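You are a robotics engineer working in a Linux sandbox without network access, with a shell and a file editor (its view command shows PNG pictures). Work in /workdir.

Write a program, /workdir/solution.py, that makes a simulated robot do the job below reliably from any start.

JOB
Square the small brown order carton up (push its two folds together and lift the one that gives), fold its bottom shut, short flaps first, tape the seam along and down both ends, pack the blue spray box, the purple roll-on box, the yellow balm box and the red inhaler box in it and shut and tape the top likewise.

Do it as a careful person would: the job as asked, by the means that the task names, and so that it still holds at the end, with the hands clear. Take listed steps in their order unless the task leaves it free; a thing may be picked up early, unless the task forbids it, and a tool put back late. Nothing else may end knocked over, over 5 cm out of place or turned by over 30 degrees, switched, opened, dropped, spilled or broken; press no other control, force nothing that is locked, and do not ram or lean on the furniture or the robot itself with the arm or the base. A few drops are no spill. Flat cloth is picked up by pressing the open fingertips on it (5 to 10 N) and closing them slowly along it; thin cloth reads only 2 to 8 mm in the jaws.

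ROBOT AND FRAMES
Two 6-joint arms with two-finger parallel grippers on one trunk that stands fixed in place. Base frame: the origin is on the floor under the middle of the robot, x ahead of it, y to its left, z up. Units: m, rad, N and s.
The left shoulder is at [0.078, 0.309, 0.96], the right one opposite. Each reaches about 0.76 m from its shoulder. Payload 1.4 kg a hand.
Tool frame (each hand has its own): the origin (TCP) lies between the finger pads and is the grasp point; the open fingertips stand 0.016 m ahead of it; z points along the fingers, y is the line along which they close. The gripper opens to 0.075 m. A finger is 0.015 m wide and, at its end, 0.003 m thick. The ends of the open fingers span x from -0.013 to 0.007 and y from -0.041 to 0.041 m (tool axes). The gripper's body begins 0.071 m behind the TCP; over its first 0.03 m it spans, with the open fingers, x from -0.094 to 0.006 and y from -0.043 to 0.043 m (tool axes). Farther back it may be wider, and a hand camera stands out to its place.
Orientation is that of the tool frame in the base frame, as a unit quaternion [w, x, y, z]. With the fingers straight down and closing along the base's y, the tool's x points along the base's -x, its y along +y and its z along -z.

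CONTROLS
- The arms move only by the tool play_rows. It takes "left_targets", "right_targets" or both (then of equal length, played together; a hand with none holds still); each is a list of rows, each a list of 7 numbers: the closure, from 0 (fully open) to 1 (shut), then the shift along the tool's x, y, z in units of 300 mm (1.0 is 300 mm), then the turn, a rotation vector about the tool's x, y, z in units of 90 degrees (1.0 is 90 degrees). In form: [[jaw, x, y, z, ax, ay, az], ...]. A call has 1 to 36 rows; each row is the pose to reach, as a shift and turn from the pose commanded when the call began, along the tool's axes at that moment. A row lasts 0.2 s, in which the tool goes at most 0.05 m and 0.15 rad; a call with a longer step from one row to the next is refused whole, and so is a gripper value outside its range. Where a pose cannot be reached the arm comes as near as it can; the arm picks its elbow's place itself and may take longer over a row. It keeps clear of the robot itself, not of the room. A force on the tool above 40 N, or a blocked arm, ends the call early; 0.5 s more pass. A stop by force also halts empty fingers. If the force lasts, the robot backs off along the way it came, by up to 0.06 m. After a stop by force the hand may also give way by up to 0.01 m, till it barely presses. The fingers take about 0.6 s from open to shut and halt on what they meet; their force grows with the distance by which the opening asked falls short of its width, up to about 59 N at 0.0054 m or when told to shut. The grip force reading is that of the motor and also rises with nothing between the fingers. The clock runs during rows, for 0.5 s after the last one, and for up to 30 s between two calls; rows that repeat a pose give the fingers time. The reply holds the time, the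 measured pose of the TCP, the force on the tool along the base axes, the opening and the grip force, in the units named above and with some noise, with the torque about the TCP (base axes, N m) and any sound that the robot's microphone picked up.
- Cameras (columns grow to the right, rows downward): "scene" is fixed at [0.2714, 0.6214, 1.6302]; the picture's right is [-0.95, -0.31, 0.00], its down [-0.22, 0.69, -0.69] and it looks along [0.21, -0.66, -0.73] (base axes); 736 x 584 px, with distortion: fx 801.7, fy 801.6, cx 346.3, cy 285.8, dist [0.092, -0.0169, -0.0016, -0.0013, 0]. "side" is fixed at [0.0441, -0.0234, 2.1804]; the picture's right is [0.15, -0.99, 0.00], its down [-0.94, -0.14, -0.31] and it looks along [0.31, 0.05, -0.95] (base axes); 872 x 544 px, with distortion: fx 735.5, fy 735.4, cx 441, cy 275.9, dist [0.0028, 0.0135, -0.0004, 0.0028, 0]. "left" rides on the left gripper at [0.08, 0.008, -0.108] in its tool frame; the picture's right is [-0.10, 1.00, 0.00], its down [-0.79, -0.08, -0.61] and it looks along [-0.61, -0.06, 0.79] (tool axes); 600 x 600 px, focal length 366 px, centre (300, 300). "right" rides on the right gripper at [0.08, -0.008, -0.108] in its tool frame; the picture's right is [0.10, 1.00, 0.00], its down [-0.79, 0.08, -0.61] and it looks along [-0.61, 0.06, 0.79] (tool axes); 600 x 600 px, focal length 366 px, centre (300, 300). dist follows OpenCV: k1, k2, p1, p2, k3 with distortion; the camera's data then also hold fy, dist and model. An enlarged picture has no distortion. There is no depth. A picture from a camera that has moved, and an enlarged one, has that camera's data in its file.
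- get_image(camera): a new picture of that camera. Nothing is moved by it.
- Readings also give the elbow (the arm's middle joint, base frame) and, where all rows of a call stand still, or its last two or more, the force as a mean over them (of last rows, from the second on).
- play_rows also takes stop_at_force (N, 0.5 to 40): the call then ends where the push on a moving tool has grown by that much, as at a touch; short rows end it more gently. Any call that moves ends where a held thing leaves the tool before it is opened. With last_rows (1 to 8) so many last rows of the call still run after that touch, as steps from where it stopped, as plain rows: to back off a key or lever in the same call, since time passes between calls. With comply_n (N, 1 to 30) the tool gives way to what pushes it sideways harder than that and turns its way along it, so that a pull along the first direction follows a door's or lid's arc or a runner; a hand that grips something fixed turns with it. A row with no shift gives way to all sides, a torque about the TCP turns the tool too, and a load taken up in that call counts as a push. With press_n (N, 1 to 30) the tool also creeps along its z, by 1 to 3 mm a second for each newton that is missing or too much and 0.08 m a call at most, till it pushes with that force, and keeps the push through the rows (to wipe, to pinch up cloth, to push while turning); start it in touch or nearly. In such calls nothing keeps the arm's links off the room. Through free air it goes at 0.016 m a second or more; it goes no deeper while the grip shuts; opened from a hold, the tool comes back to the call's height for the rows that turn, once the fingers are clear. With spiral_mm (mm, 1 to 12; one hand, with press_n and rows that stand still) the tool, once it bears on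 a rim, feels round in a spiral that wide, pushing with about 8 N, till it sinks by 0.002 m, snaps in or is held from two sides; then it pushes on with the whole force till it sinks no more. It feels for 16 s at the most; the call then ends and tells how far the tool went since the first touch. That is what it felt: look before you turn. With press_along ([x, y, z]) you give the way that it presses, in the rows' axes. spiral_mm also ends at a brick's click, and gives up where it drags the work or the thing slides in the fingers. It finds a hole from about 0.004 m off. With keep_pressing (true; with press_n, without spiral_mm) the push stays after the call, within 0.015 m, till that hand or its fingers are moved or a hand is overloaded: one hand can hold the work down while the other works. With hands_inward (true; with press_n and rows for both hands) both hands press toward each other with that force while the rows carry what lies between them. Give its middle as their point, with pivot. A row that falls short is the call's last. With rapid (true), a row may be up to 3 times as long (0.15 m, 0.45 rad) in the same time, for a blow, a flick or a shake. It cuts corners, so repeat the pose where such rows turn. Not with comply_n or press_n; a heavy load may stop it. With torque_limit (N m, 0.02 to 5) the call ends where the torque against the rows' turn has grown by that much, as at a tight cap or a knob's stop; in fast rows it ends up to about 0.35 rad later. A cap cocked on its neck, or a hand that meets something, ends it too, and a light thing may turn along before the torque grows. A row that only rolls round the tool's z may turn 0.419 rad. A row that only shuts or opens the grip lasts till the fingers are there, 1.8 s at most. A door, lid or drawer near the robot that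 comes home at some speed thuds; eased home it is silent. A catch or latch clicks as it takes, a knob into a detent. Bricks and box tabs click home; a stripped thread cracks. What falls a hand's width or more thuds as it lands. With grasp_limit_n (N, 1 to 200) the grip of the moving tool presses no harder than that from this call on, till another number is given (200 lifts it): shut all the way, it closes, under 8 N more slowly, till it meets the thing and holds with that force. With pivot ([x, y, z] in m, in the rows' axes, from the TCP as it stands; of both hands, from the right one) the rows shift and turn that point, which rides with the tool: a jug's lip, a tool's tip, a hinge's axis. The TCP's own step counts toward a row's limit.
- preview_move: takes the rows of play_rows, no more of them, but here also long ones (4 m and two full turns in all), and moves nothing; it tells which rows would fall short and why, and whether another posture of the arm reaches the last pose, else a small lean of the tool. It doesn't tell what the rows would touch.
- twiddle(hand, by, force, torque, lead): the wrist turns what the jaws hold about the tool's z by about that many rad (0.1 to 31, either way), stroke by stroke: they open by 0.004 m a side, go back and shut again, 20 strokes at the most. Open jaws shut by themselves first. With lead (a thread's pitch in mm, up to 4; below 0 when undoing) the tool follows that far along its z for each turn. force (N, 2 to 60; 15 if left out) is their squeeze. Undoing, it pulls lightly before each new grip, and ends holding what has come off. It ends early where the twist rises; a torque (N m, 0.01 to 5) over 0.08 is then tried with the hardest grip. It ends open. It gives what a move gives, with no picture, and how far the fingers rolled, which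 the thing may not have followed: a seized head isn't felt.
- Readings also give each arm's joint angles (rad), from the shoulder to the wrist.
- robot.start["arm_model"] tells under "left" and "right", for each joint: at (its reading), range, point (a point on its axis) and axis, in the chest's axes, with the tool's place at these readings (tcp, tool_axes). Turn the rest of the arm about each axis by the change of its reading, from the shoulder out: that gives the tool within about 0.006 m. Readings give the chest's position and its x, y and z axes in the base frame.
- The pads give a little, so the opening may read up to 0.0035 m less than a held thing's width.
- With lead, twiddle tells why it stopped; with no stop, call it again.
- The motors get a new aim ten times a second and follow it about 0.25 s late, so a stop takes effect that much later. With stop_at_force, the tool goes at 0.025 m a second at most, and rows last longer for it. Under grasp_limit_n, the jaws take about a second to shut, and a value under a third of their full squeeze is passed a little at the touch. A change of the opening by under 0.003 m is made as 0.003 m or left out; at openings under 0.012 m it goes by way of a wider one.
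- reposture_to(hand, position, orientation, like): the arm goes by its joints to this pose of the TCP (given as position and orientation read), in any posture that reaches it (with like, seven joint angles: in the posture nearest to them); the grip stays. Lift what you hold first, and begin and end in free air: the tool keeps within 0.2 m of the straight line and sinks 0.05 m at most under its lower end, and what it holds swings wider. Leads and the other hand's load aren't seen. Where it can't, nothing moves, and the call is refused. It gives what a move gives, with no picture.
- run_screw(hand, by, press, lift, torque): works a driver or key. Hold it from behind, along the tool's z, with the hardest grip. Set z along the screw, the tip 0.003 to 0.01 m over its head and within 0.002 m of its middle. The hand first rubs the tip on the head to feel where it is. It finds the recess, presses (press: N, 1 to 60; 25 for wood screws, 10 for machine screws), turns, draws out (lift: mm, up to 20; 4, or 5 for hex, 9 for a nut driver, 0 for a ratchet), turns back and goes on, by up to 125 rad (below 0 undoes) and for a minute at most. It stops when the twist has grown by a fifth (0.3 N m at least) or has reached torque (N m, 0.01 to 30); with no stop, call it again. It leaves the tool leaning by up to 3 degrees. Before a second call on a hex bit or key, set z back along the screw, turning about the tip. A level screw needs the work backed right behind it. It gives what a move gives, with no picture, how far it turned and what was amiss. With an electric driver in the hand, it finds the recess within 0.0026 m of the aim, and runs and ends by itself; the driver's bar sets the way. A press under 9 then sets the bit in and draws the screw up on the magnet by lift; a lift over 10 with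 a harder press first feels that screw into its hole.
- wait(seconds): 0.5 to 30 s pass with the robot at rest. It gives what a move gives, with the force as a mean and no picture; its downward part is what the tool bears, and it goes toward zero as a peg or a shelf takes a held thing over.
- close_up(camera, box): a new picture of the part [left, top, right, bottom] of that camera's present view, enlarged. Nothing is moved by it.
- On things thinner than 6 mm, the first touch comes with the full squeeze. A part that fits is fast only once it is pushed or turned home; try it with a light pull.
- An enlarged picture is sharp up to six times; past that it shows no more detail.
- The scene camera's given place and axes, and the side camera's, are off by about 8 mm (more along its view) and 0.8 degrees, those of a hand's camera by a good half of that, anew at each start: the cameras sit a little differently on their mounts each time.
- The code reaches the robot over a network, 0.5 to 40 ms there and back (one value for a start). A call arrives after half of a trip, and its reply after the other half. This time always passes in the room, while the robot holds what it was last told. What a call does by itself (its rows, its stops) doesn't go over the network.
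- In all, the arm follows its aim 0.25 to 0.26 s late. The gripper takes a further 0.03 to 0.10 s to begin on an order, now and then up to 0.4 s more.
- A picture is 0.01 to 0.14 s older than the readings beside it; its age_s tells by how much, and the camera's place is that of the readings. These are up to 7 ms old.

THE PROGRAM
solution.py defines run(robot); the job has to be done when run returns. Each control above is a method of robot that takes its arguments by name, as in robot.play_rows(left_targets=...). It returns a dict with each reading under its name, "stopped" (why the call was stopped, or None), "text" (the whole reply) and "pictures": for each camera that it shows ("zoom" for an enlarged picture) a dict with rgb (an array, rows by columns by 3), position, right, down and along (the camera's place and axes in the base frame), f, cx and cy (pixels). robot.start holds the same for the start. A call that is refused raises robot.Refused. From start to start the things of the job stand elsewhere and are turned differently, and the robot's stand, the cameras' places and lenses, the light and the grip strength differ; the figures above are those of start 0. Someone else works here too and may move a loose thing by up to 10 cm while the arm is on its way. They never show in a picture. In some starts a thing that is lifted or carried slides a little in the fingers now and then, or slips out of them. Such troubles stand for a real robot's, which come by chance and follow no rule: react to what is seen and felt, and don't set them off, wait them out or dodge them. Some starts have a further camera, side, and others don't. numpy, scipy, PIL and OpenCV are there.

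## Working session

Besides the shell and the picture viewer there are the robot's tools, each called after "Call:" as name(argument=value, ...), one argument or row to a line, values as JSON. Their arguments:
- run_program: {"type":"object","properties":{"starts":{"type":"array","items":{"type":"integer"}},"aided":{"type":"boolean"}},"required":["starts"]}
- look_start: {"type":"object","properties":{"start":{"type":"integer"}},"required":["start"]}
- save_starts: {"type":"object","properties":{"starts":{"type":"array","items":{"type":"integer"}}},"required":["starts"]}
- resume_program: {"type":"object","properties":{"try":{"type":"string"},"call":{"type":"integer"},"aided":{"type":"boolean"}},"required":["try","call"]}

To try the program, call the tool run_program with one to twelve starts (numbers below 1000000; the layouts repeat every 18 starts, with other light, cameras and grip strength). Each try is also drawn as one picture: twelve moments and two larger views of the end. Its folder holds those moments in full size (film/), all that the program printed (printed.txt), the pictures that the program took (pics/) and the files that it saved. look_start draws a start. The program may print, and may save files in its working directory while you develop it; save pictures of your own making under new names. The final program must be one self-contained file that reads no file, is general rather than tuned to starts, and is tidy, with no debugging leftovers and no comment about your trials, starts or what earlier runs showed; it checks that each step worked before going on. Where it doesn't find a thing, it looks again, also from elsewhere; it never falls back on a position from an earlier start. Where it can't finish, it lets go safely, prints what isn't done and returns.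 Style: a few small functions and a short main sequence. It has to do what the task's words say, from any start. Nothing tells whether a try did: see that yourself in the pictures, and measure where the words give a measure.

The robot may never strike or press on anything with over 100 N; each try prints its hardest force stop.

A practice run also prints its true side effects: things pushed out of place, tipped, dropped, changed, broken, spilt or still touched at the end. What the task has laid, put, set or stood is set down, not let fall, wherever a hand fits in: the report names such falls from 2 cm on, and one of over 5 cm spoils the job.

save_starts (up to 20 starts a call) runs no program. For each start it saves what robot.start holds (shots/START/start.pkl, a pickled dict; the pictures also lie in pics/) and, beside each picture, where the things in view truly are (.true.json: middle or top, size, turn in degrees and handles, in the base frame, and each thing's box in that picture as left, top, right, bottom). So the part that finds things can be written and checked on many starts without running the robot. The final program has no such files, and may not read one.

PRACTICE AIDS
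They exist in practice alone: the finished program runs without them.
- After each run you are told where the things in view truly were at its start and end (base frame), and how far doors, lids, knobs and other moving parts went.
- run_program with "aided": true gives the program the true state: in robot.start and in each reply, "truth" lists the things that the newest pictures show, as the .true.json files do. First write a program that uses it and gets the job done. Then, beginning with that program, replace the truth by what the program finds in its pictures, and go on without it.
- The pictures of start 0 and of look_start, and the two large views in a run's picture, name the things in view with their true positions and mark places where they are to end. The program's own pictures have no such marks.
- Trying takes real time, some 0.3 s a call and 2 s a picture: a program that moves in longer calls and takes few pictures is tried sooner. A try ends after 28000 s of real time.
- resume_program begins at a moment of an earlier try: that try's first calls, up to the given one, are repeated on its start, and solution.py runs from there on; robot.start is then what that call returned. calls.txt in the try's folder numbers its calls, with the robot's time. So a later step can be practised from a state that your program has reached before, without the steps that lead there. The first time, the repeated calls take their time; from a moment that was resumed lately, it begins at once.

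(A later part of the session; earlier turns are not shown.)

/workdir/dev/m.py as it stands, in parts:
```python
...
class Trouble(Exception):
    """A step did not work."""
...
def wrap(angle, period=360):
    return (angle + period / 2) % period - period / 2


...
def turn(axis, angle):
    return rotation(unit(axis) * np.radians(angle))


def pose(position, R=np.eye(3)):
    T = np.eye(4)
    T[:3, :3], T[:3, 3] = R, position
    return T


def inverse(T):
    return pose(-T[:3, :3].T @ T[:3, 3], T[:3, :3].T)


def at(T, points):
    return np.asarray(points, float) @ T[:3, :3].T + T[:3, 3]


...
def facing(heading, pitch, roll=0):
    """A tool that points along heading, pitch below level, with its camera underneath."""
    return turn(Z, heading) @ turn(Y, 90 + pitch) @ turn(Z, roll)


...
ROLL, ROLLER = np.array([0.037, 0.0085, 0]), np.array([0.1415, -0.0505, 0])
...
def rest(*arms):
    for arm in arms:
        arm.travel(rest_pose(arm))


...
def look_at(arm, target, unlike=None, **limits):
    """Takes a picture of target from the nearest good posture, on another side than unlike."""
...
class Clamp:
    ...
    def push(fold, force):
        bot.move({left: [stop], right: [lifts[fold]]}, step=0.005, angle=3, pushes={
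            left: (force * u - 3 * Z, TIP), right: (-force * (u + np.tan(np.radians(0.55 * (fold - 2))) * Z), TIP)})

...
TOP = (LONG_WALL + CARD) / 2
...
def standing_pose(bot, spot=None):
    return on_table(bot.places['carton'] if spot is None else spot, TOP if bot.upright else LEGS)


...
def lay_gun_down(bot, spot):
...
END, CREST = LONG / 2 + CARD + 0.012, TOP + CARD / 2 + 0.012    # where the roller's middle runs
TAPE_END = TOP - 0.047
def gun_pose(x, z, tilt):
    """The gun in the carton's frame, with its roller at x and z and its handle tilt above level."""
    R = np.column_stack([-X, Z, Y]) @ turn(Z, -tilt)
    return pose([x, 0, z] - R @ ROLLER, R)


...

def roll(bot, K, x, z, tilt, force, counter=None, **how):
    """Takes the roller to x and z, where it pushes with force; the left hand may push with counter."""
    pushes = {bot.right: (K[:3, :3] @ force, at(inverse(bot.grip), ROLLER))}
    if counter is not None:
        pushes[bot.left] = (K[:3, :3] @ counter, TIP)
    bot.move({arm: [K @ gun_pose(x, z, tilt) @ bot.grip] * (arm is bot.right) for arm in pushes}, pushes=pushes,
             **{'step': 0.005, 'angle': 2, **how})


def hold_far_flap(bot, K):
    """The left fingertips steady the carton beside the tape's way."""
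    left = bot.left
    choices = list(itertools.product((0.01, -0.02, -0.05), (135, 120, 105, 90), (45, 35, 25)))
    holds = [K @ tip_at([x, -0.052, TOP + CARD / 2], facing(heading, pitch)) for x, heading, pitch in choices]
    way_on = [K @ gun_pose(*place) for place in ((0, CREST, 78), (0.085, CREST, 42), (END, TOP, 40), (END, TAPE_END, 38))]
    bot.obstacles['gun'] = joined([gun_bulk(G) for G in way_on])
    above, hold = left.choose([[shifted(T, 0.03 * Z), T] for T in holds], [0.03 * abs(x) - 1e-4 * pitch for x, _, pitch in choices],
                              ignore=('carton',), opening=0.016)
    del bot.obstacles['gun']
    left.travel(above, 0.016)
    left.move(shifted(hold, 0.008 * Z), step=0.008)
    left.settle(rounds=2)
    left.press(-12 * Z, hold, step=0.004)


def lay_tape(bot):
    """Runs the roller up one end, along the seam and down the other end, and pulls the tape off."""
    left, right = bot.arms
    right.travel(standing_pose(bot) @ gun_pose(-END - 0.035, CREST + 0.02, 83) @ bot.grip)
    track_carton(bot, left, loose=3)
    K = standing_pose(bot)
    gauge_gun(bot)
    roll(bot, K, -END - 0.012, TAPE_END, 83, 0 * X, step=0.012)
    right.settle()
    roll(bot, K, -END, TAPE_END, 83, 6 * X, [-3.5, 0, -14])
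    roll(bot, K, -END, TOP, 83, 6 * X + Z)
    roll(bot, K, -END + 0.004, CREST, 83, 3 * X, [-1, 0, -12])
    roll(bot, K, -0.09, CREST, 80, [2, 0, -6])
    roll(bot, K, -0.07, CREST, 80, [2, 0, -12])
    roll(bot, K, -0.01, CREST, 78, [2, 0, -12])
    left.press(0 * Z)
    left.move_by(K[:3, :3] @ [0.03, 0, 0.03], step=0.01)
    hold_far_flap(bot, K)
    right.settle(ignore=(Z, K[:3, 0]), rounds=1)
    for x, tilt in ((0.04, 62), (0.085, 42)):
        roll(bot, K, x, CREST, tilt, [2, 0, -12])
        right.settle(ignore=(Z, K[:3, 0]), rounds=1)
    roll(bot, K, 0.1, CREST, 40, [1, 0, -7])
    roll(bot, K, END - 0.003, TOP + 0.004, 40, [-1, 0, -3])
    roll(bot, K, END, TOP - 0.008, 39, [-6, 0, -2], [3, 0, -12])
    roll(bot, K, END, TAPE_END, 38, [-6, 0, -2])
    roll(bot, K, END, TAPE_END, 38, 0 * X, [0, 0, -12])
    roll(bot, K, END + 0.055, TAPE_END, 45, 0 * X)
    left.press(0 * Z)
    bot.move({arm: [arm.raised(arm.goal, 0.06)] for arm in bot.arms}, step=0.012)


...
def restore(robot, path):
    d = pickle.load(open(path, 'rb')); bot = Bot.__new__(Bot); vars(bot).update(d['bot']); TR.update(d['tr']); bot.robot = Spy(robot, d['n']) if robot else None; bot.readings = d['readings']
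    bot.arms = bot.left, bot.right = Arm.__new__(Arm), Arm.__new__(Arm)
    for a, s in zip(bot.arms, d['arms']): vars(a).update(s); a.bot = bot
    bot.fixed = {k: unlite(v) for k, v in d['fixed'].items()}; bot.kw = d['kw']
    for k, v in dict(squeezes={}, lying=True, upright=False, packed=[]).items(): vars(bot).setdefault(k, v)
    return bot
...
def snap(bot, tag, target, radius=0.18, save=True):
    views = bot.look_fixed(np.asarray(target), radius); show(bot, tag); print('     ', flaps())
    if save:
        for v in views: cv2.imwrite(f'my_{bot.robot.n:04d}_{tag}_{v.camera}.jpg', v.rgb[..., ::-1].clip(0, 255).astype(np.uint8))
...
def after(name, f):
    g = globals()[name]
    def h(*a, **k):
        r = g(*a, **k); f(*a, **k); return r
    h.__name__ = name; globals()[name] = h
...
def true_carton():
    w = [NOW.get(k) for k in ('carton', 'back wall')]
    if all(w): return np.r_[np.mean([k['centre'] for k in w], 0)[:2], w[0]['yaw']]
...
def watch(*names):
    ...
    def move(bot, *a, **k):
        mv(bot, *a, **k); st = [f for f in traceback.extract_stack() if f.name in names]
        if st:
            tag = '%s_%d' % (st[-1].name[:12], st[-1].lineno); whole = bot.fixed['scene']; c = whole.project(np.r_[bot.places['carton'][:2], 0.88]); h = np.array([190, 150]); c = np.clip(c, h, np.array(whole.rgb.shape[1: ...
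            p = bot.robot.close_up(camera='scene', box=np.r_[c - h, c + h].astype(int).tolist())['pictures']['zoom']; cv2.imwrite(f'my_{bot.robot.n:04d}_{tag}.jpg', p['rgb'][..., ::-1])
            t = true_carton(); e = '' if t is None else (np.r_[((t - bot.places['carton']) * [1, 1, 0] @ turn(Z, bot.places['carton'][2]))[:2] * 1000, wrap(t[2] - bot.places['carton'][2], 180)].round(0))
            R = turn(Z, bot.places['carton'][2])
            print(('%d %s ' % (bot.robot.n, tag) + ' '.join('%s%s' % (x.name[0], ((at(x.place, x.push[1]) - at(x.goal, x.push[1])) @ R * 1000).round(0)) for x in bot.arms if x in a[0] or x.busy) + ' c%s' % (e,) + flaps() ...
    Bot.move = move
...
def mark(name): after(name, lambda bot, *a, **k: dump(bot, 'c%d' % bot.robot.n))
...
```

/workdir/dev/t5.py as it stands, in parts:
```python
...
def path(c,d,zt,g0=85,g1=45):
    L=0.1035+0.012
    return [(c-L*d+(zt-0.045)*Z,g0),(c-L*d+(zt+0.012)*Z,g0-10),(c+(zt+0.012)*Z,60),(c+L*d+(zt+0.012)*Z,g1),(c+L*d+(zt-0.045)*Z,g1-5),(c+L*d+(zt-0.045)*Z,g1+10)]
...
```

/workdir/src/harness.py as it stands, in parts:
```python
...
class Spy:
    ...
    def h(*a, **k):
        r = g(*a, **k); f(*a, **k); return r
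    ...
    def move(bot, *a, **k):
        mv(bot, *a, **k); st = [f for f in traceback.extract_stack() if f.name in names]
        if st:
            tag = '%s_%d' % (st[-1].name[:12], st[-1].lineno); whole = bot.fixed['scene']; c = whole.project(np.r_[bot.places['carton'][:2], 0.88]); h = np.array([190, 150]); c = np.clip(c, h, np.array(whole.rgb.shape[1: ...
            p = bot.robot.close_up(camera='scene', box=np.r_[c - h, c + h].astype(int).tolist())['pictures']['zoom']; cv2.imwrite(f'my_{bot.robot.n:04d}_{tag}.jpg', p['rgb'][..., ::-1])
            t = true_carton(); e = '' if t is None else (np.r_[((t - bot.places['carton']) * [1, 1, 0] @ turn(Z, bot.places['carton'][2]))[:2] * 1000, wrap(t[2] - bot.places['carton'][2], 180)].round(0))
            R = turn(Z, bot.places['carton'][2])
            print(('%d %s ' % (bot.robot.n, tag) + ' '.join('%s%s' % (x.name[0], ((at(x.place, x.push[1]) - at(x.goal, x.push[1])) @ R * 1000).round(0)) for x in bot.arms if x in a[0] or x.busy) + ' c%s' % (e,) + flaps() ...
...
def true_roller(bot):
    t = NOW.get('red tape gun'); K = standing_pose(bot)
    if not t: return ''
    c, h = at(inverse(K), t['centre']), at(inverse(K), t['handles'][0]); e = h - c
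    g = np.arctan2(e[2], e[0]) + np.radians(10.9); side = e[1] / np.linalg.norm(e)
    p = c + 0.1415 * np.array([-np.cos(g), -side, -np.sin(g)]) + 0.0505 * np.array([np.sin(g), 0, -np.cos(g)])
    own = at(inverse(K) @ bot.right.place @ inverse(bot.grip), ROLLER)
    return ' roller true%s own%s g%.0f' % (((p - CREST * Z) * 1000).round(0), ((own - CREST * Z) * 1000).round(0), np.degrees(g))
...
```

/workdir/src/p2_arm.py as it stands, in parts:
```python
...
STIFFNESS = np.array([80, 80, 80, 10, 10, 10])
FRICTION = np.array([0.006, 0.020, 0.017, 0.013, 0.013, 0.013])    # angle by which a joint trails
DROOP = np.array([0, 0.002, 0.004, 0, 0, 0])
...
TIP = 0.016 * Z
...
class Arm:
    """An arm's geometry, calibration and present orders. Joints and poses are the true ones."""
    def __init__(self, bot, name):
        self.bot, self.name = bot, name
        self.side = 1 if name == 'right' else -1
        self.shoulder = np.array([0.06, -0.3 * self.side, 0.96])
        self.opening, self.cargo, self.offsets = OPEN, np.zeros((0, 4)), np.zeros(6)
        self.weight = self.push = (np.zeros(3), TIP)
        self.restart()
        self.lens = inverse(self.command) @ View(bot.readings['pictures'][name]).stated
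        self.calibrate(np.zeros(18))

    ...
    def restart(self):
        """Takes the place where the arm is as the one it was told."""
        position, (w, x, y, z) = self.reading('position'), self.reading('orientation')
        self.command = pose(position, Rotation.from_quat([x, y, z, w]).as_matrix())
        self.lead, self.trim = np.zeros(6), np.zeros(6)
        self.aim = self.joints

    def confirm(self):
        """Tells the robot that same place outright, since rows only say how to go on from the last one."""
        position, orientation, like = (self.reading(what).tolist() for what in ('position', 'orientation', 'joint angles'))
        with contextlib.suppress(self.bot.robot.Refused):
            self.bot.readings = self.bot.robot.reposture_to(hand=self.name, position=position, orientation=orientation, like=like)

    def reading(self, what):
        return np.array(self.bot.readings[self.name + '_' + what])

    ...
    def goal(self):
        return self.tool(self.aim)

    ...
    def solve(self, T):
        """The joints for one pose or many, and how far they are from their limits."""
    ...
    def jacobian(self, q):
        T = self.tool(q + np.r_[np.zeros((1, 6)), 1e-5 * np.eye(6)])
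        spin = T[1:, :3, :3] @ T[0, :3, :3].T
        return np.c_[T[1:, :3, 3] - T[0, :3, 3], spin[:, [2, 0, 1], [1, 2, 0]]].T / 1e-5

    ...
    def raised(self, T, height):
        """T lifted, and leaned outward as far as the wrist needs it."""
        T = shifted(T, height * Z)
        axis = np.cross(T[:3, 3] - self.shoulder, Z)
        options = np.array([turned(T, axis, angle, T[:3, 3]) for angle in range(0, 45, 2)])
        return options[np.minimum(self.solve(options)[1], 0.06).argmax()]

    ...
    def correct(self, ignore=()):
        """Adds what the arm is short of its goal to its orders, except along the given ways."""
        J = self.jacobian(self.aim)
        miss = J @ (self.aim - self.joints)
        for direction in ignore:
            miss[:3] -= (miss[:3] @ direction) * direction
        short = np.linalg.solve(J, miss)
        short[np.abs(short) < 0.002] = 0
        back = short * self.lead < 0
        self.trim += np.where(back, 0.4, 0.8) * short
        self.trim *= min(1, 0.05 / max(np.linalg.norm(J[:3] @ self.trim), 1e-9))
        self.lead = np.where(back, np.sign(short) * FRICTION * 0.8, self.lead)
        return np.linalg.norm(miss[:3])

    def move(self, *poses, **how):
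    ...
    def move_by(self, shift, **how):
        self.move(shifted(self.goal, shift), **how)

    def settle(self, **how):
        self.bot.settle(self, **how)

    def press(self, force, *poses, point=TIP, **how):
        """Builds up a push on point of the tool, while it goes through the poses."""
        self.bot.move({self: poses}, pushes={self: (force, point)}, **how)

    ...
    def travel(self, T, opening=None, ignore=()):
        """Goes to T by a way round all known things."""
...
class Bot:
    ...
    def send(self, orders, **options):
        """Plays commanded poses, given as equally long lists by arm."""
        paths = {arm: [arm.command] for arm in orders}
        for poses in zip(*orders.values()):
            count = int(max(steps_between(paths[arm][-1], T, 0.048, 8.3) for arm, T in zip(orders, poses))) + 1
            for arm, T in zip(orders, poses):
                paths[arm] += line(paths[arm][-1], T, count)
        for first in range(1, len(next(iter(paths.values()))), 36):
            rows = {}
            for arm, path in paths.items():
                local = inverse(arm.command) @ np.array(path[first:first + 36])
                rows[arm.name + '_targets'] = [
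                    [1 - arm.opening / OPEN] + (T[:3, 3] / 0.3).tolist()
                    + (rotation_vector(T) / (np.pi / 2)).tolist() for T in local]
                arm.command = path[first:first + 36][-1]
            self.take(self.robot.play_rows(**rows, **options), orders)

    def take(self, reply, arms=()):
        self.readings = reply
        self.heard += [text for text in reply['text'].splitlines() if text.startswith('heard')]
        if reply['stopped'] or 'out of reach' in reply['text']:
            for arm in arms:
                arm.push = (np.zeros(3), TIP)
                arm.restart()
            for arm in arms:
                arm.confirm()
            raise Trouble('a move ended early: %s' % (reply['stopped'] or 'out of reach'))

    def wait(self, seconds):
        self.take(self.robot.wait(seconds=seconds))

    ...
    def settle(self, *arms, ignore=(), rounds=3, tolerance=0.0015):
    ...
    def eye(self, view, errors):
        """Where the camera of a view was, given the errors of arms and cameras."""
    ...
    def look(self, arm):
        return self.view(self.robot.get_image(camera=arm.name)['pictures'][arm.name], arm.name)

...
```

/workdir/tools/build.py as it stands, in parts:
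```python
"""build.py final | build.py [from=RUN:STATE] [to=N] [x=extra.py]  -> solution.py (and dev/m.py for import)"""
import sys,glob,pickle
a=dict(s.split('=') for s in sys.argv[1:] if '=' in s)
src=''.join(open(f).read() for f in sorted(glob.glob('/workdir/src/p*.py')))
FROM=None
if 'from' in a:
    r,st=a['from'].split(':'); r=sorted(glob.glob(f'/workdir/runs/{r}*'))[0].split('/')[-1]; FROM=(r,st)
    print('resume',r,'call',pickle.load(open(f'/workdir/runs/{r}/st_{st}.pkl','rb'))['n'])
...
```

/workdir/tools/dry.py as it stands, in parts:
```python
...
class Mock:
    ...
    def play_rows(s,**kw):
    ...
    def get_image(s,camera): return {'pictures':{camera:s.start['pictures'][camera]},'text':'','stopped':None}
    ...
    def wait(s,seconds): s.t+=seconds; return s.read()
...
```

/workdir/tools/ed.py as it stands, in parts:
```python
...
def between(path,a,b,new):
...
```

View /workdir/v/a.png

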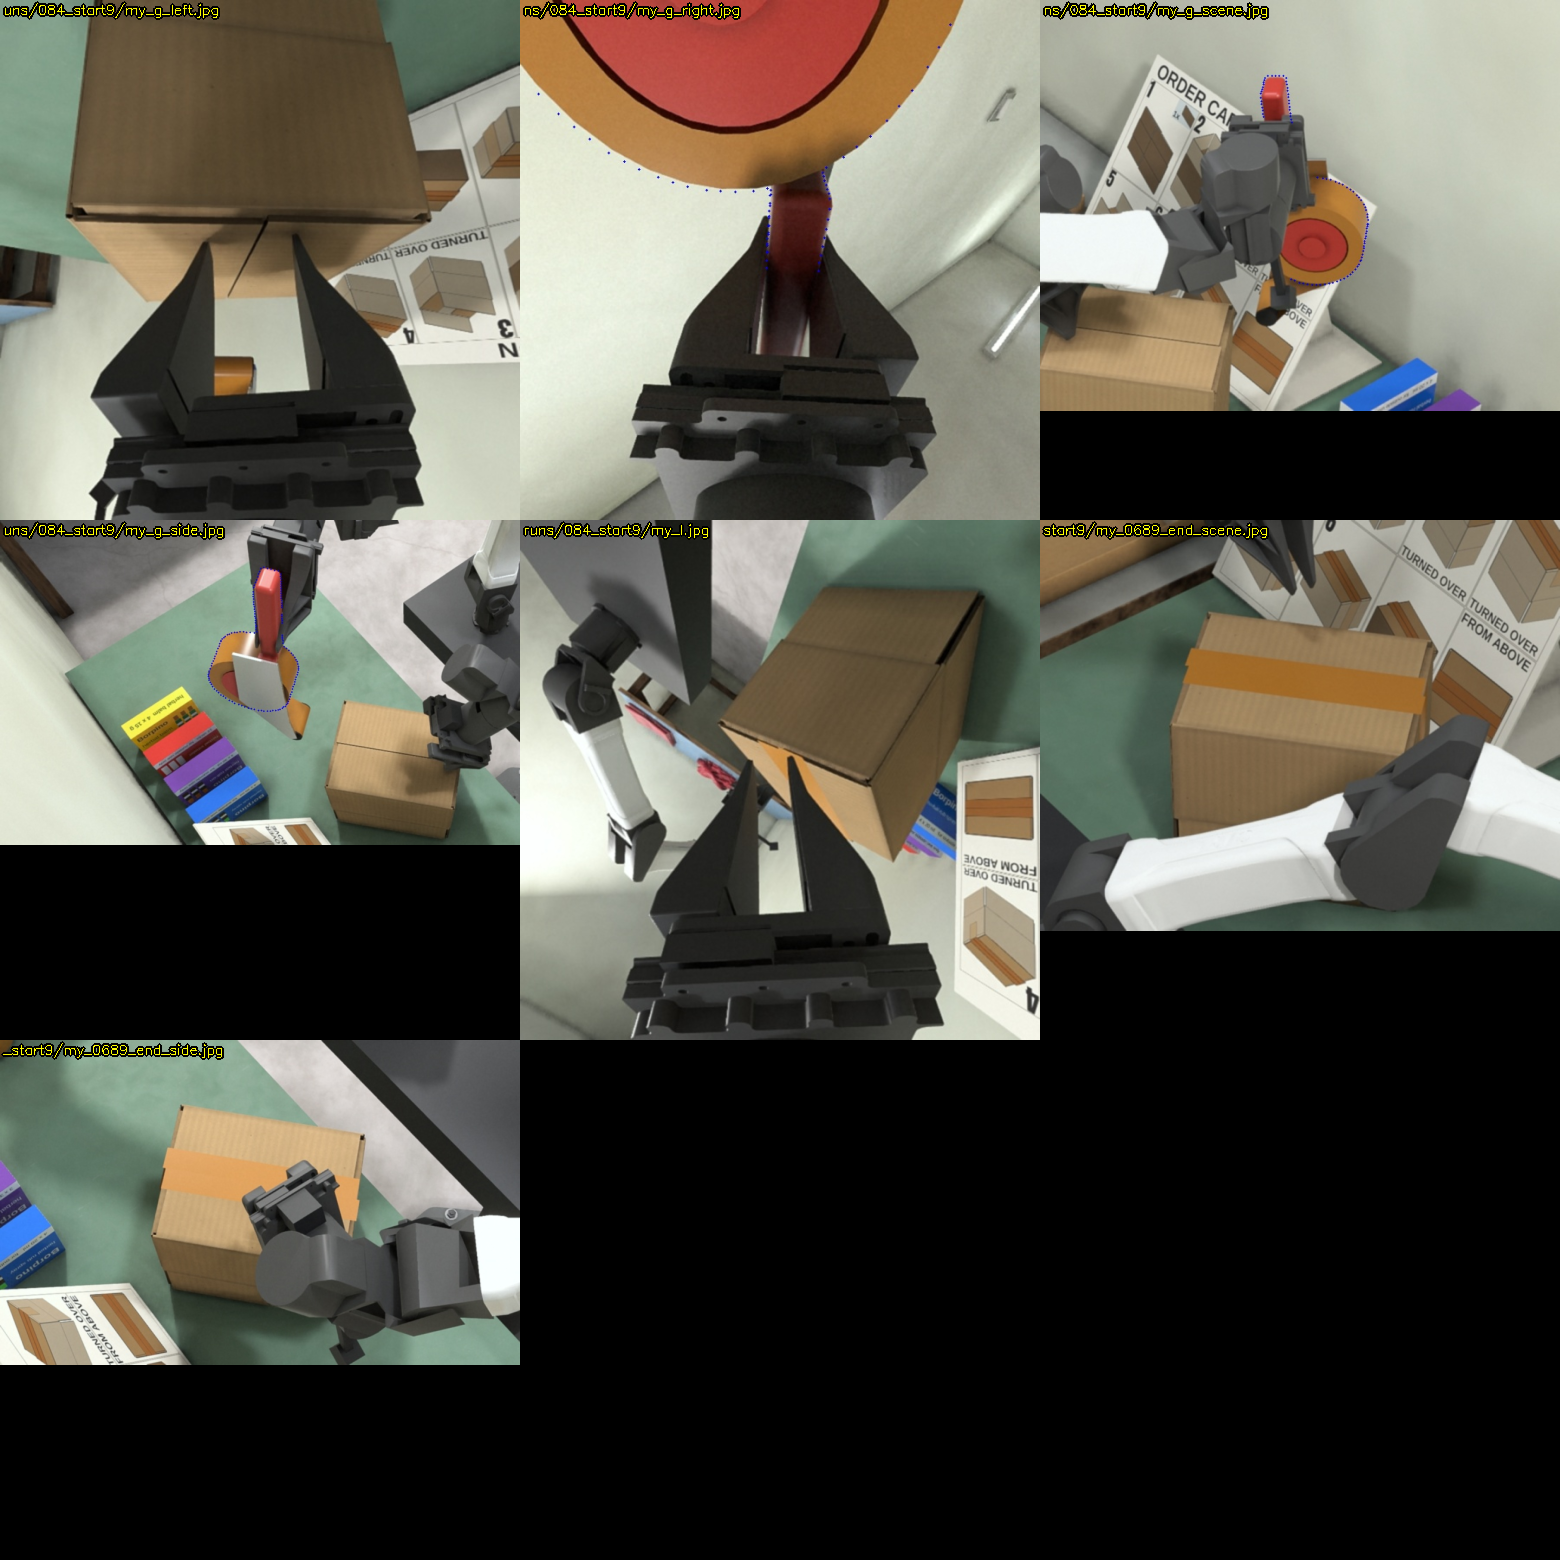

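```bash
cd /workdir && cat >> src/harness.py <<'EOF'
def felt(bot):
    """force on the roller (carton frame) from the joints' deflection, and what it leaves unexplained"""
    a = bot.right; q = a.joints; K = standing_pose(bot); T = a.place; R = T[:3, :3]; J = a.jacobian(q)
    own = Arm.__new__(Arm); vars(own).update(vars(a)); own.foot = np.eye(4)
    told = own.solve(a.command)[0]; tau = (told - np.delete(a.reading('joint angles'), 2) + DROOP - a.lead) * STIFFNESS
    f, p = a.weight; tau = tau - J.T @ np.r_[f, np.cross(R @ p, f)]
    r = R @ at(inverse(bot.grip), ROLLER); A = np.column_stack([J.T @ np.r_[e, np.cross(r, e)] for e in K[:3, :3].T]); w = 1 / (FRICTION * STIFFNESS)
    F = np.linalg.lstsq(A * w[:, None], tau * w, rcond=None)[0]
    G = inverse(K) @ T @ inverse(bot.grip)
    return ' F%s res%s tilt%.0f trim%s' % (F.round(1), ((tau - A @ F) * w).round(0), np.degrees(np.arctan2(-G[2, 0], -G[0, 0])), (a.trim * 100).round(0))
EOF
cat > x/a.py <<'EOF'
def extra(bot):
    left,right=bot.arms; K=standing_pose(bot)
    def log(tag):
        bot.robot.get_image(camera='scene'); print(bot.robot.n,tag,(true_roller(bot)+felt(bot)+' h%d'%sum(h.count('rip') for h in bot.heard)).replace('. ',' ').replace('  ',' '))
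    log('start')
    for x,t in ((0.01,72),(0.03,65),(0.05,57),(0.065,50),(0.08,43)):
        roll(bot,K,x,CREST,t,[2,0,-10]); log('x%.0f t%d'%(x*1000,t))
    for F in ([2,0,-6],[2,0,-3],[3,0,-3],[3,0,-1]):
        roll(bot,K,0.08,CREST,43,F); log(str(F))
    for x,z in ((0.1,CREST),(0.115,CREST-0.005),(0.125,CREST-0.015),(0.125,CREST-0.03)):
        roll(bot,K,x,z,42,[2,0,-1]); log('x%.0f z%.0f'%(x*1000,(z-CREST)*1000))
    for F in ([0,0,-2],[-3,0,-2],[-6,0,-2]):
        roll(bot,K,END,CREST-0.03,41,F,[-F[0]/2,0,-12]); log(str(F))
    for z in (-0.045,-0.06,-0.07):
        roll(bot,K,END,CREST+z,40,[-6,0,-2]); log('z%.0f'%(z*1000))
    roll(bot,K,END,CREST-0.07,40,[0,0,-1],[0,0,-12]); log('rel')
    for x,t in ((0.02,42),(0.05,45)):
        roll(bot,K,END+x,CREST-0.07,t,[1,0,0]); log('off')
    left.press(0 * Z)
    bot.move({arm: [arm.raised(arm.goal, 0.06)] for arm in bot.arms}, step=0.012); log('up')
    lay_gun_down(bot, bot.places['gun'])
    left.travel(K@pose([0.25,0,0.03],facing(180,10,180))); cv2.imwrite('my_l.jpg',bot.look(left).rgb[...,::-1].astype(np.uint8))
EOF
python3 tools/build.py from=084_start9:c654 x=x/a.py && python3 tools/dry.py 9 | tail -4
```

```text
resume 084_start9 call 654
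FAILED at call 712 ['extra:2369', 'travel:381', 'check:26'] Trouble('the left arm cannot reach a pose')
== state fail call 712 t=58

t=58 calls=31 {'arms': (0.018, ['roll:2127']), 'trunkL': (0.04, ['roll:2127']), 'trunkR': (0.0, ['roll:2127']), 'roomL': (0.638, ['lay_gun_down:2052']), 'roomR': (0.071, ['lay_gun_down:2046'])}
```

```bash
cd /workdir && sed -i 's/left.travel(K@pose(\[0.25,0,0.03\],facing(180,10,180)))/left.travel(K@pose([0.21,0,0.06],facing(180,30)))/' x/a.py && python3 tools/build.py from=084_start9:c654 x=x/a.py && python3 tools/dry.py 9 | tail -4
```

```text
resume 084_start9 call 654

t=61 calls=32 {'arms': (0.018, ['roll:2127']), 'trunkL': (0.032, ['extra:2369']), 'trunkR': (0.0, ['roll:2127']), 'roomL': (0.511, ['extra:2369']), 'roomR': (0.071, ['lay_gun_down:2046'])}
```

Call:
resume_program(
  try="084_start9",
  call=654,
  aided=true,
)

```text
start 9: the program ran to its end; ended at 917 s after 61 calls; force stops 0; side effects: none; picture: runs/085_start9/film.png
truly, at the start (base frame, m): small brown order carton middle [0.42, -0.299, 0.742], turned -81.0 degrees; blue spray box middle [0.293, 0.153, 0.757], turned 174.0 degrees; small brown order carton inside top [0.374, -0.307, 0.818], turned -81.0 degrees; purple roll-on box middle [0.425, 0.077, 0.757], turned 27.0 degrees; yellow balm box middle [0.375, -0.021, 0.781], turned 0.0 degrees; red inhaler box middle [0.44, -0.103, 0.757], turned 162.0 degrees; small brown order carton left bottom flap middle [0.33, -0.289, 0.748], turned to 0.0 degrees (shut 90.0, open 0.0); small brown order carton front bottom flap middle [0.33, -0.314, 0.742], turned to 0.0 degrees (shut 90.0, open 0.0); small brown order carton left wall middle [0.416, -0.275, 0.748], turned to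 2.0 degrees (shut 90.0, open 0.0); small brown order carton left top flap middle [0.502, -0.261, 0.748], turned to 0.0 degrees (shut 90.0, open 0.0); small brown order carton back bottom flap middle [0.354, -0.462, 0.751], turned to 0.0 degrees (shut 90.0, open 0.0); small brown order carton front top flap middle [0.51, -0.285, 0.742], turned to 0.0 degrees (shut 90.0, open 0.0); brown gift tray middle [0.5, 0.35, 0.755], turned -90.0 degrees; small brown order carton back wall middle [0.444, -0.447, 0.751], turned to 178.0 degrees (shut 90.0, open 0.0); small brown order carton right bottom flap middle [0.362, -0.486, 0.744], turned to -0.0 degrees (shut 90.0, open 0.0); small brown order carton right wall middle [0.448, -0.472, 0.744], turned to 2.0 degrees (shut 90.0, open 0.0)
truly, at the end (base frame, m): small brown order carton middle [0.344, -0.248, 0.869], turned -46.0 degrees; blue spray box middle [0.64, -0.341, 0.781], turned 0.0 degrees; small brown order carton inside top [0.399, -0.195, 0.916], turned -46.0 degrees; purple roll-on box middle [0.64, -0.414, 0.781], turned 1.0 degrees; yellow balm box middle [0.645, -0.55, 0.781], turned 0.0 degrees; red inhaler box middle [0.642, -0.48, 0.781], turned 1.0 degrees; red tape gun middle [0.467, -0.676, 0.769], turned 9.0 degrees; small brown order carton left wall middle [0.328, -0.12, 0.869], turned to 91.2 degrees (shut 90.0, open 0.0); small brown order carton left bottom flap middle [0.355, -0.147, 0.918], turned to 90.0 degrees (shut 90.0, open 0.0); small brown order carton left top flap middle [0.328, -0.12, 0.782], turned to 0.0 degrees (shut 90.0, open 0.0); small brown order carton back bottom flap middle [0.425, -0.166, 0.922], turned to 90.3 degrees (shut 90.0, open 0.0); small brown order carton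 front bottom flap middle [0.371, -0.222, 0.922], turned to 90.2 degrees (shut 90.0, open 0.0); small brown order carton back wall middle [0.452, -0.139, 0.869], turned to 88.8 degrees (shut 90.0, open 0.0); small brown order carton back top flap middle [0.452, -0.14, 0.778], turned to 1.6 degrees (shut 90.0, open 0.0); small brown order carton front top flap middle [0.344, -0.248, 0.778], turned to 0.9 degrees (shut 90.0, open 0.0); small brown order carton right bottom flap middle [0.441, -0.24, 0.918], turned to 90.0 degrees (shut 90.0, open 0.0)
truly, parts that move: small brown order carton left bottom flap turns from 90 (shut) to 0 (open) degrees: 0 at the start, 0 to 90 on the way, 90 at the end; small brown order carton front bottom flap turns from 90 (shut) to 0 (open) degrees: 0 at the start, 0 to 90.3 on the way, 90.2 at the end; small brown order carton left wall turns from 90 (shut) to 0 (open) degrees: 2 at the start, 2 to 91.2 on the way, 91.2 at the end; small brown order carton left top flap turns from 90 (shut) to 0 (open) degrees: 0 at the start, 0 to 0 on the way, 0 at the end; small brown order carton back bottom flap turns from 90 (shut) to 0 (open) degrees: 0 at the start, 0 to 90.3 on the way, 90.3 at the end; small brown order carton front top flap turns from 90 (shut) to 0 (open) degrees: 0 at the start, 0 to 0.9 on the way, 0.9 at the end; small brown order carton back wall turns from 90 (shut) to 0 (open) degrees: 178 at the start, 88.8 to 178 on the way, 88.8 at the end; small brown order carton right bottom flap turns from 90 (shut) to 0 (open) degrees: -0 at the start, -0 to 90 on the way, 90 at the end
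m[ 1 3 1 11 1 -9.] h11
667 [2, 0, -6]  roller true[51 5 -2.] own[54 13 0.] g32 F[ -4.5 -4.3 -13.6] res[ 0 -2 -3 2 -1 -0.] tilt32 trim[ 1 3 1 11 1 -9.] h11
669 [2, 0, -3]  roller true[58 1 -2.] own[59 10 2.] g33 F[ -6  -6.3 -12.6] res[-0 -2 -3 1 -1 -0.] tilt32 trim[ 1 3 1 11 1 -9.] h11
671 [3, 0, -3]  roller true[65 -3 -3.] own[65 5 1.] g35 F[ -5.1 -5.8 -12.7] res[-0 -2 -4 1 -1 0.] tilt33 trim[ 1 3 1 11 1 -9.] h11
673 [3, 0, -1]  roller true[67 -4 -1.] own[69 2 2.] g34 F[ -5.3 -6 -11.3] res[-1 -2 -4 1 -1 0.] tilt34 trim[ 1 3 1 11 1 -9.] h11
675 x100 z0  roller true[88 -5 2.] own[87 -0 7.] g34 F[ -6.1 -5.1 -11.4] res[ 0 -2 -4 3 -1 -0.] tilt33 trim[ 1 3 1 11 1 -9.] h11
677 x115 z-5  roller true[101 -7  1.] own[101 -1  5.] g33 F[ -5.5 -4.3 -11.2] res[ 1 -2 -4 3 -2 -0.] tilt32 trim[ 1 3 1 11 1 -9.] h11
679 x125 z-15  roller true[114 -8 -8.] own[112 -3 -3.] g34 F[ -5.3 -3.8 -11.2] res[ 1 -2 -3 4 -2 -0.] tilt33 trim[ 1 3 1 11 1 -9.] h11
681 x125 z-30  roller true[116 -10 -21.] own[115 -5 -16.] g35 F[ -6.1 -4.7 -12.3] res[ 2 -3 -3 4 -2 -1.] tilt34 trim[ 1 3 1 11 1 -9.] h11
683 [0, 0, -2]  roller true[115 -17 -21.] own[112 -7 -18.] g35 F[ -8.1 -4.1 -11.9] res[ 2 -2 -3 3 -2 -1.] tilt34 trim[ 1 3 1 11 1 -9.] h11
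   NOTE 684 ['heard: snap, rip']
685 [-3, 0, -2]  roller true[104 -13 -20.] own[101 -5 -17.] g34 F[ -8.9 -1.5 -10.1] res[ 2 -1 -3 4 -2 -1.] tilt32 trim[ 1 3 1 11 1 -9.] h12
687 [-6, 0, -2]  roller true[47 19 0.] own[46 26 5.] g23 F[ -8.1 -1.1 -10.4] res[ 5 -1 -4 9 -3 -0.] tilt22 trim[ 1 3 1 11 1 -9.] h13
689 z-45  roller true[33 27 -3.] own[35 33 2.] g18 F[ -6.5 -0.7 -10.4] res[ 4 -2 -3 9 -3 0.] tilt16 trim[ 1 3 1 11 1 -9.] h13
691 z-60  roller true[26 27 -2.] own[30 33 1.] g14 F[ -6.8 -0.9 -12.4] res[ 5 -2 -2 11 -3 0.] tilt13 trim[ 1 3 1 11 1 -9.] h13
693 z-70  roller true[23 27 -3.] own[27 33 -0.] g12 F[ -7  -0.9 -13.6] res[ 5 -3 -2 12 -3 1.] tilt12 trim[ 1 3 1 11 1 -9.] h13
695 rel  roller true[37 16 -4.] own[42 19 -3.] g14 F[ -3.8 -2.4 -17 ] res[ 4 -4 -3 10 -3 0.] tilt14 trim[ 1 3 1 11 1 -9.] h13
697 off  roller true[76 1 -4.] own[80 -1 -2.] g21 F[ -3.8 -2.7 -17.6] res[ 4 -3 -2 9 -3 -0.] tilt21 trim[ 1 3 1 11 1 -9.] h14
699 off  roller true[136 -6 -56.] own[137 -3 -51.] g34 F[ -4.8 -1.5 -12.4] res[ 3 -4 -4 7 -4 -1.] tilt33 trim[ 1 3 1 11 1 -9.] h14
702 up  roller true[141 -4  6.] own[143 -3 10.] g36 F[ -7.3 -4.9 -14.6] res[ 3 -2 -5 7 -4 -0.] tilt35 trim[ 1 3 1 11 1 -9.] h14
   NOTE 703 ['heard: snap']
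  713 gun at [ 0.463 -0.677  9.26 ] err [-4. -1.  0.]
```

```bash
cd /workdir && head -7 runs/085_start9/printed.txt; cat > /tmp/t.py <<'EOF'
import sys; sys.path.insert(0,'/workdir/dev')
from m import *
for st in ('8','c617','c654','9'):
    bot=restore(None,'/workdir/runs/084_start9/st_%s.pkl'%st); a=bot.right
    own = Arm.__new__(Arm); vars(own).update(vars(a)); own.foot = np.eye(4)
    told=own.solve(a.command)[0]; q=np.delete(a.reading('joint angles'),2)
    J=a.jacobian(a.joints); tau=J.T@np.r_[a.reading('contact_force'),a.reading('ft_torque')]
    print(st,'q',q,'\n  told-q',told-q,'\n  from F',-tau/STIFFNESS,'F',a.reading('contact_force'),'\n  trim',a.trim,'aim-q',a.aim-a.joints)
EOF
python3 /tmp/t.py
```

```text
655 start  roller true[-5 7 -2.] own[-6 11 -2.] g78 F[ -0.3 -4.7 -15 ] res[-0 2 -1 0 -1 -0.] tilt77 trim[ 1 3 1 11 1 -9.] h7
657 x10 t72  roller true[ 8 8 -2.] own[10 11 -2.] g71 F[ -1  -5.8 -14.7] res[-2 1 -1 0 -1 0.] tilt70 trim[ 1 3 1 11 1 -9.] h8
659 x30 t65  roller true[21 8 -2.] own[22 13 -2.] g62 F[ -2  -6.6 -15.6] res[-2 1 -1 -0 -0 1.] tilt61 trim[ 1 3 1 11 1 -9.] h9
661 x50 t57  roller true[27 7 -1.] own[31 11 -2.] g50 F[ -4.1 -7.5 -18.9] res[-2 -1 -2 0 -0 1.] tilt50 trim[ 1 3 1 11 1 -9.] h9
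663 x65 t50  roller true[38 6 -3.] own[39 15 -2.] g41 F[ -4.2 -4.9 -18.3] res[-1 -1 -2 1 -1 0.] tilt40 trim[ 1 3 1 11 1 -9.] h10
665 x80 t43  roller true[50 6 -1.] own[54 14 -1.] g32 F[ -4.3 -3.4 -16.6] res[ 1 -1 -3 2 -1 -1.] tilt32 trim[ 1 3 1 11 1 -9.] h11
667 [2, 0, -6]  roller true[51 5 -2.] own[54 13 0.] g32 F[ -4.5 -4.3 -13.6] res[ 0 -2 -3 2 -1 -0.] tilt32 trim[ 1 3 1 11 1 -9.] h11
8 q [ 0.302  0.377  1.194  1.241  1.466 -0.426] 
  told-q [-0.001  0.047  0.026  0.011 -0.002 -0.004] 
  from F [ 0.004 -0.014 -0.022 -0.104 -0.016 -0.004] F [-3.7 -2.  -4. ] 
  trim [ 0.     0.007 -0.005 -0.005 -0.009  0.001] aim-q [0.005 0.021 0.052 0.002 0.013 0.008]
c617 q [-0.962  1.018  0.763  1.332  1.585  1.965] 
  told-q [-0.005 -0.036 -0.036  0.015  0.026 -0.022] 
  from F [ 0.003 -0.048 -0.031 -0.059 -0.073  0.   ] F [-1.5  1.6 -7.4] 
  trim [-0.016  0.018  0.019 -0.009  0.083 -0.019] aim-q [ 0.004 -0.018 -0.02   0.028  0.002 -0.005]
c654 q [ 0.154 -0.654  2.393 -0.171  1.021 -0.25 ] 
  told-q [ 0.01   0.051  0.042  0.143  0.002 -0.011] 
  from F [ 0.005  0.018  0.033  0.134 -0.021  0.011] F [ 1.9 -0.8  5.3] 
  trim [ 0.01   0.028  0.012  0.106  0.009 -0.09 ] aim-q [-0.007  0.037 -0.008 -0.05   0.003  0.024]
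9 q [-0.949  1.019  0.819  1.26   1.555  1.997] 
  told-q [-0.006 -0.024 -0.001  0.021  0.073 -0.022] 
  from F [ 0.006 -0.013 -0.008 -0.011 -0.033 -0.003] F [-1.   0.  -2.1] 
  trim [-0.005  0.021  0.008 -0.006  0.029 -0.01 ] aim-q [-0.005 -0.024  0.012  0.013  0.034 -0.01 ]
```

```bash
cd /workdir && python3 - <<'EOF'
import sys; sys.path.insert(0,'tools'); from ed import *
between(p2,"    def take(self, reply, arms=()):","    def wait(self, seconds):",'''    def take(self, reply):
        self.readings = reply
        self.heard += [text for text in reply['text'].splitlines() if text.startswith('heard')]
        if reply['stopped'] or 'out of reach' in reply['text']:
            for arm in self.arms:
                arm.restart()
                arm.confirm()
            raise Trouble('a move ended early: %s' % (reply['stopped'] or 'out of reach'))

''')
sub(p2,"self.take(self.robot.play_rows(**rows, **options), orders)","self.take(self.robot.play_rows(**rows, **options))")
sub(p2,"        self.weight = self.push = (np.zeros(3), TIP)\n        self.restart()","        self.weight = (np.zeros(3), TIP)\n        self.restart()")
sub(p2,"self.lead, self.trim = np.zeros(6), np.zeros(6)\n        self.aim = self.joints","self.lead, self.trim, self.push = np.zeros(6), np.zeros(6), (np.zeros(3), TIP)\n        self.aim = self.joints")
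sub(p2,'''        """Adds what the arm is short of its goal to its orders, except along the given ways."""
        J = self.jacobian(self.aim)
        miss = J @ (self.aim - self.joints)
        for direction in ignore:
            miss[:3] -= (miss[:3] @ direction) * direction
''','''        """Adds what the arm is short of its goal to its orders, except along the ways that it pushes."""
        J = self.jacobian(self.aim)
        miss = J @ (self.aim - self.joints)
        swing = np.cross(miss[3:], self.goal[:3, :3] @ self.push[1])
        for direction in ignore:
            miss[:3] -= ((miss[:3] + swing) @ direction) * direction
''')
sub(p2,"        return np.linalg.norm(miss[:3])\n","        return np.linalg.norm(miss[:3] + swing)\n")
between(p8,"def roll(bot, K,","def hold_far_flap",'''def roll(bot, K, x, z, tilt, force, bearing=None, counter=None, **how):
    """Takes the roller to x and z, where it pushes with force; the left hand may push with counter.

    If it bears on the carton along an axis, its place along the others is corrected.
    """
    pushes = {bot.right: (K[:3, :3] @ force, at(inverse(bot.grip), ROLLER))}
    if counter is not None:
        pushes[bot.left] = (K[:3, :3] @ counter, TIP)
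    bot.move({arm: [K @ gun_pose(x, z, tilt) @ bot.grip] * (arm is bot.right) for arm in pushes}, pushes=pushes,
             **{'step': 0.005, 'angle': 2, **how})
    if bearing is not None:
        bot.right.settle(ignore=[K[:3, :3] @ bearing], rounds=2, tolerance=0.004)


''')
between(p8,"    roll(bot, K, -END - 0.012, TAPE_END, 83","    left.press(0 * Z)\n    bot.move({arm: [arm.raised(arm.goal, 0.06)]",'''    roll(bot, K, -END - 0.012, TAPE_END, 83, 0 * X, step=0.012)
    right.settle()
    roll(bot, K, -END, TAPE_END, 83, [7, 0, 0], X, [-3.5, 0, -14])
    roll(bot, K, -END, TOP - 0.01, 83, [7, 0, 1.5], X)
    roll(bot, K, -END, TOP, 83, [2, 0, 1.5], None, [-1, 0, -12])
    roll(bot, K, -END + 0.004, CREST - 0.002, 83, [1.5, 0, 0])
    roll(bot, K, -0.095, CREST, 81, [1.5, 0, -3], Z)
    for x, tilt in ((-0.088, 80), (-0.05, 79), (-0.01, 78)):
        roll(bot, K, x, CREST, tilt, [1.5, 0, -10], Z)
    left.press(0 * Z)
    left.move_by(K[:3, :3] @ [0.03, 0, 0.03], step=0.01)
    hold_far_flap(bot, K)
    for x, tilt in ((0.025, 65), (0.06, 51), (0.088, 40)):
        roll(bot, K, x, CREST, tilt, [1.5, 0, -10], Z)
    roll(bot, K, 0.096, CREST, 38, [1.5, 0, -3], Z)
    roll(bot, K, END, CREST - 0.003, 37, [1.5, 0, -1])
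    roll(bot, K, END, TOP - 0.008, 37, [-1, 0, -1.5], X)
    roll(bot, K, END, TOP - 0.012, 37, [-7, 0, -1.5], X, [3, 0, -12])
    roll(bot, K, END, TAPE_END, 36, [-7, 0, -1.5], X)
    roll(bot, K, END, TAPE_END, 36, 0 * X, None, [0, 0, -12])
    roll(bot, K, END + 0.04, TAPE_END, 42, 0 * X)
''')
sub(H,"true_roller(bot) + ' h%d'","true_roller(bot) + felt(bot).split('res')[0] + ' h%d'")
EOF
cat > x/b.py <<'EOF'
mark('take_gun'); mark('hold_far_flap')
def _roll(bot,K,x,z,t,f,*a,**k):
    bot.robot.get_image(camera='scene'); c=true_carton()
    e='' if c is None else np.r_[((c - bot.places['carton']) * [1, 1, 0] @ turn(Z, bot.places['carton'][2]))[:2] * 1000, wrap(c[2] - bot.places['carton'][2], 180)].round(0)
    print(('%d x%.0f z%.0f t%d'%(bot.robot.n,x*1000,(z-CREST)*1000,t)+true_roller(bot).replace(' roller','')+felt(bot).split('res')[0]+'c%s h%d'%(e,sum(h.count('rip') for h in bot.heard))).replace('. ',' ').replace('.]',']').replace('  ',' ').replace('[ ','['))
after('roll',_roll)
def extra(bot):
    left=bot.left; K=standing_pose(bot)
    left.travel(K@pose([0.21,0,0.06],facing(180,30))); cv2.imwrite('my_l.jpg',bot.look(left).rgb[...,::-1].astype(np.uint8))
    rest(left); cv2.imwrite('my_r.jpg',look_at(bot.right,at(K,-0.1*X),distances=(0.25,0.4),slopes=(20,45)).rgb[...,::-1].astype(np.uint8)); rest(bot.right);  snap(bot,'end',at(K,0*Z))
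EOF
python3 tools/build.py from=073_start9:7 x=x/b.py && python3 tools/dry.py 9 | tail -4
```

```text
resume 073_start9 call 466

t=210 calls=96 {'arms': (0.017, ['push_flaps:1877']), 'trunkL': (0.032, ['extra:2360']), 'trunkR': (-0.001, ['roll:2129']), 'roomL': (0.224, ['rest:881']), 'roomR': (0.093, ['pick_gun:2039'])}
```

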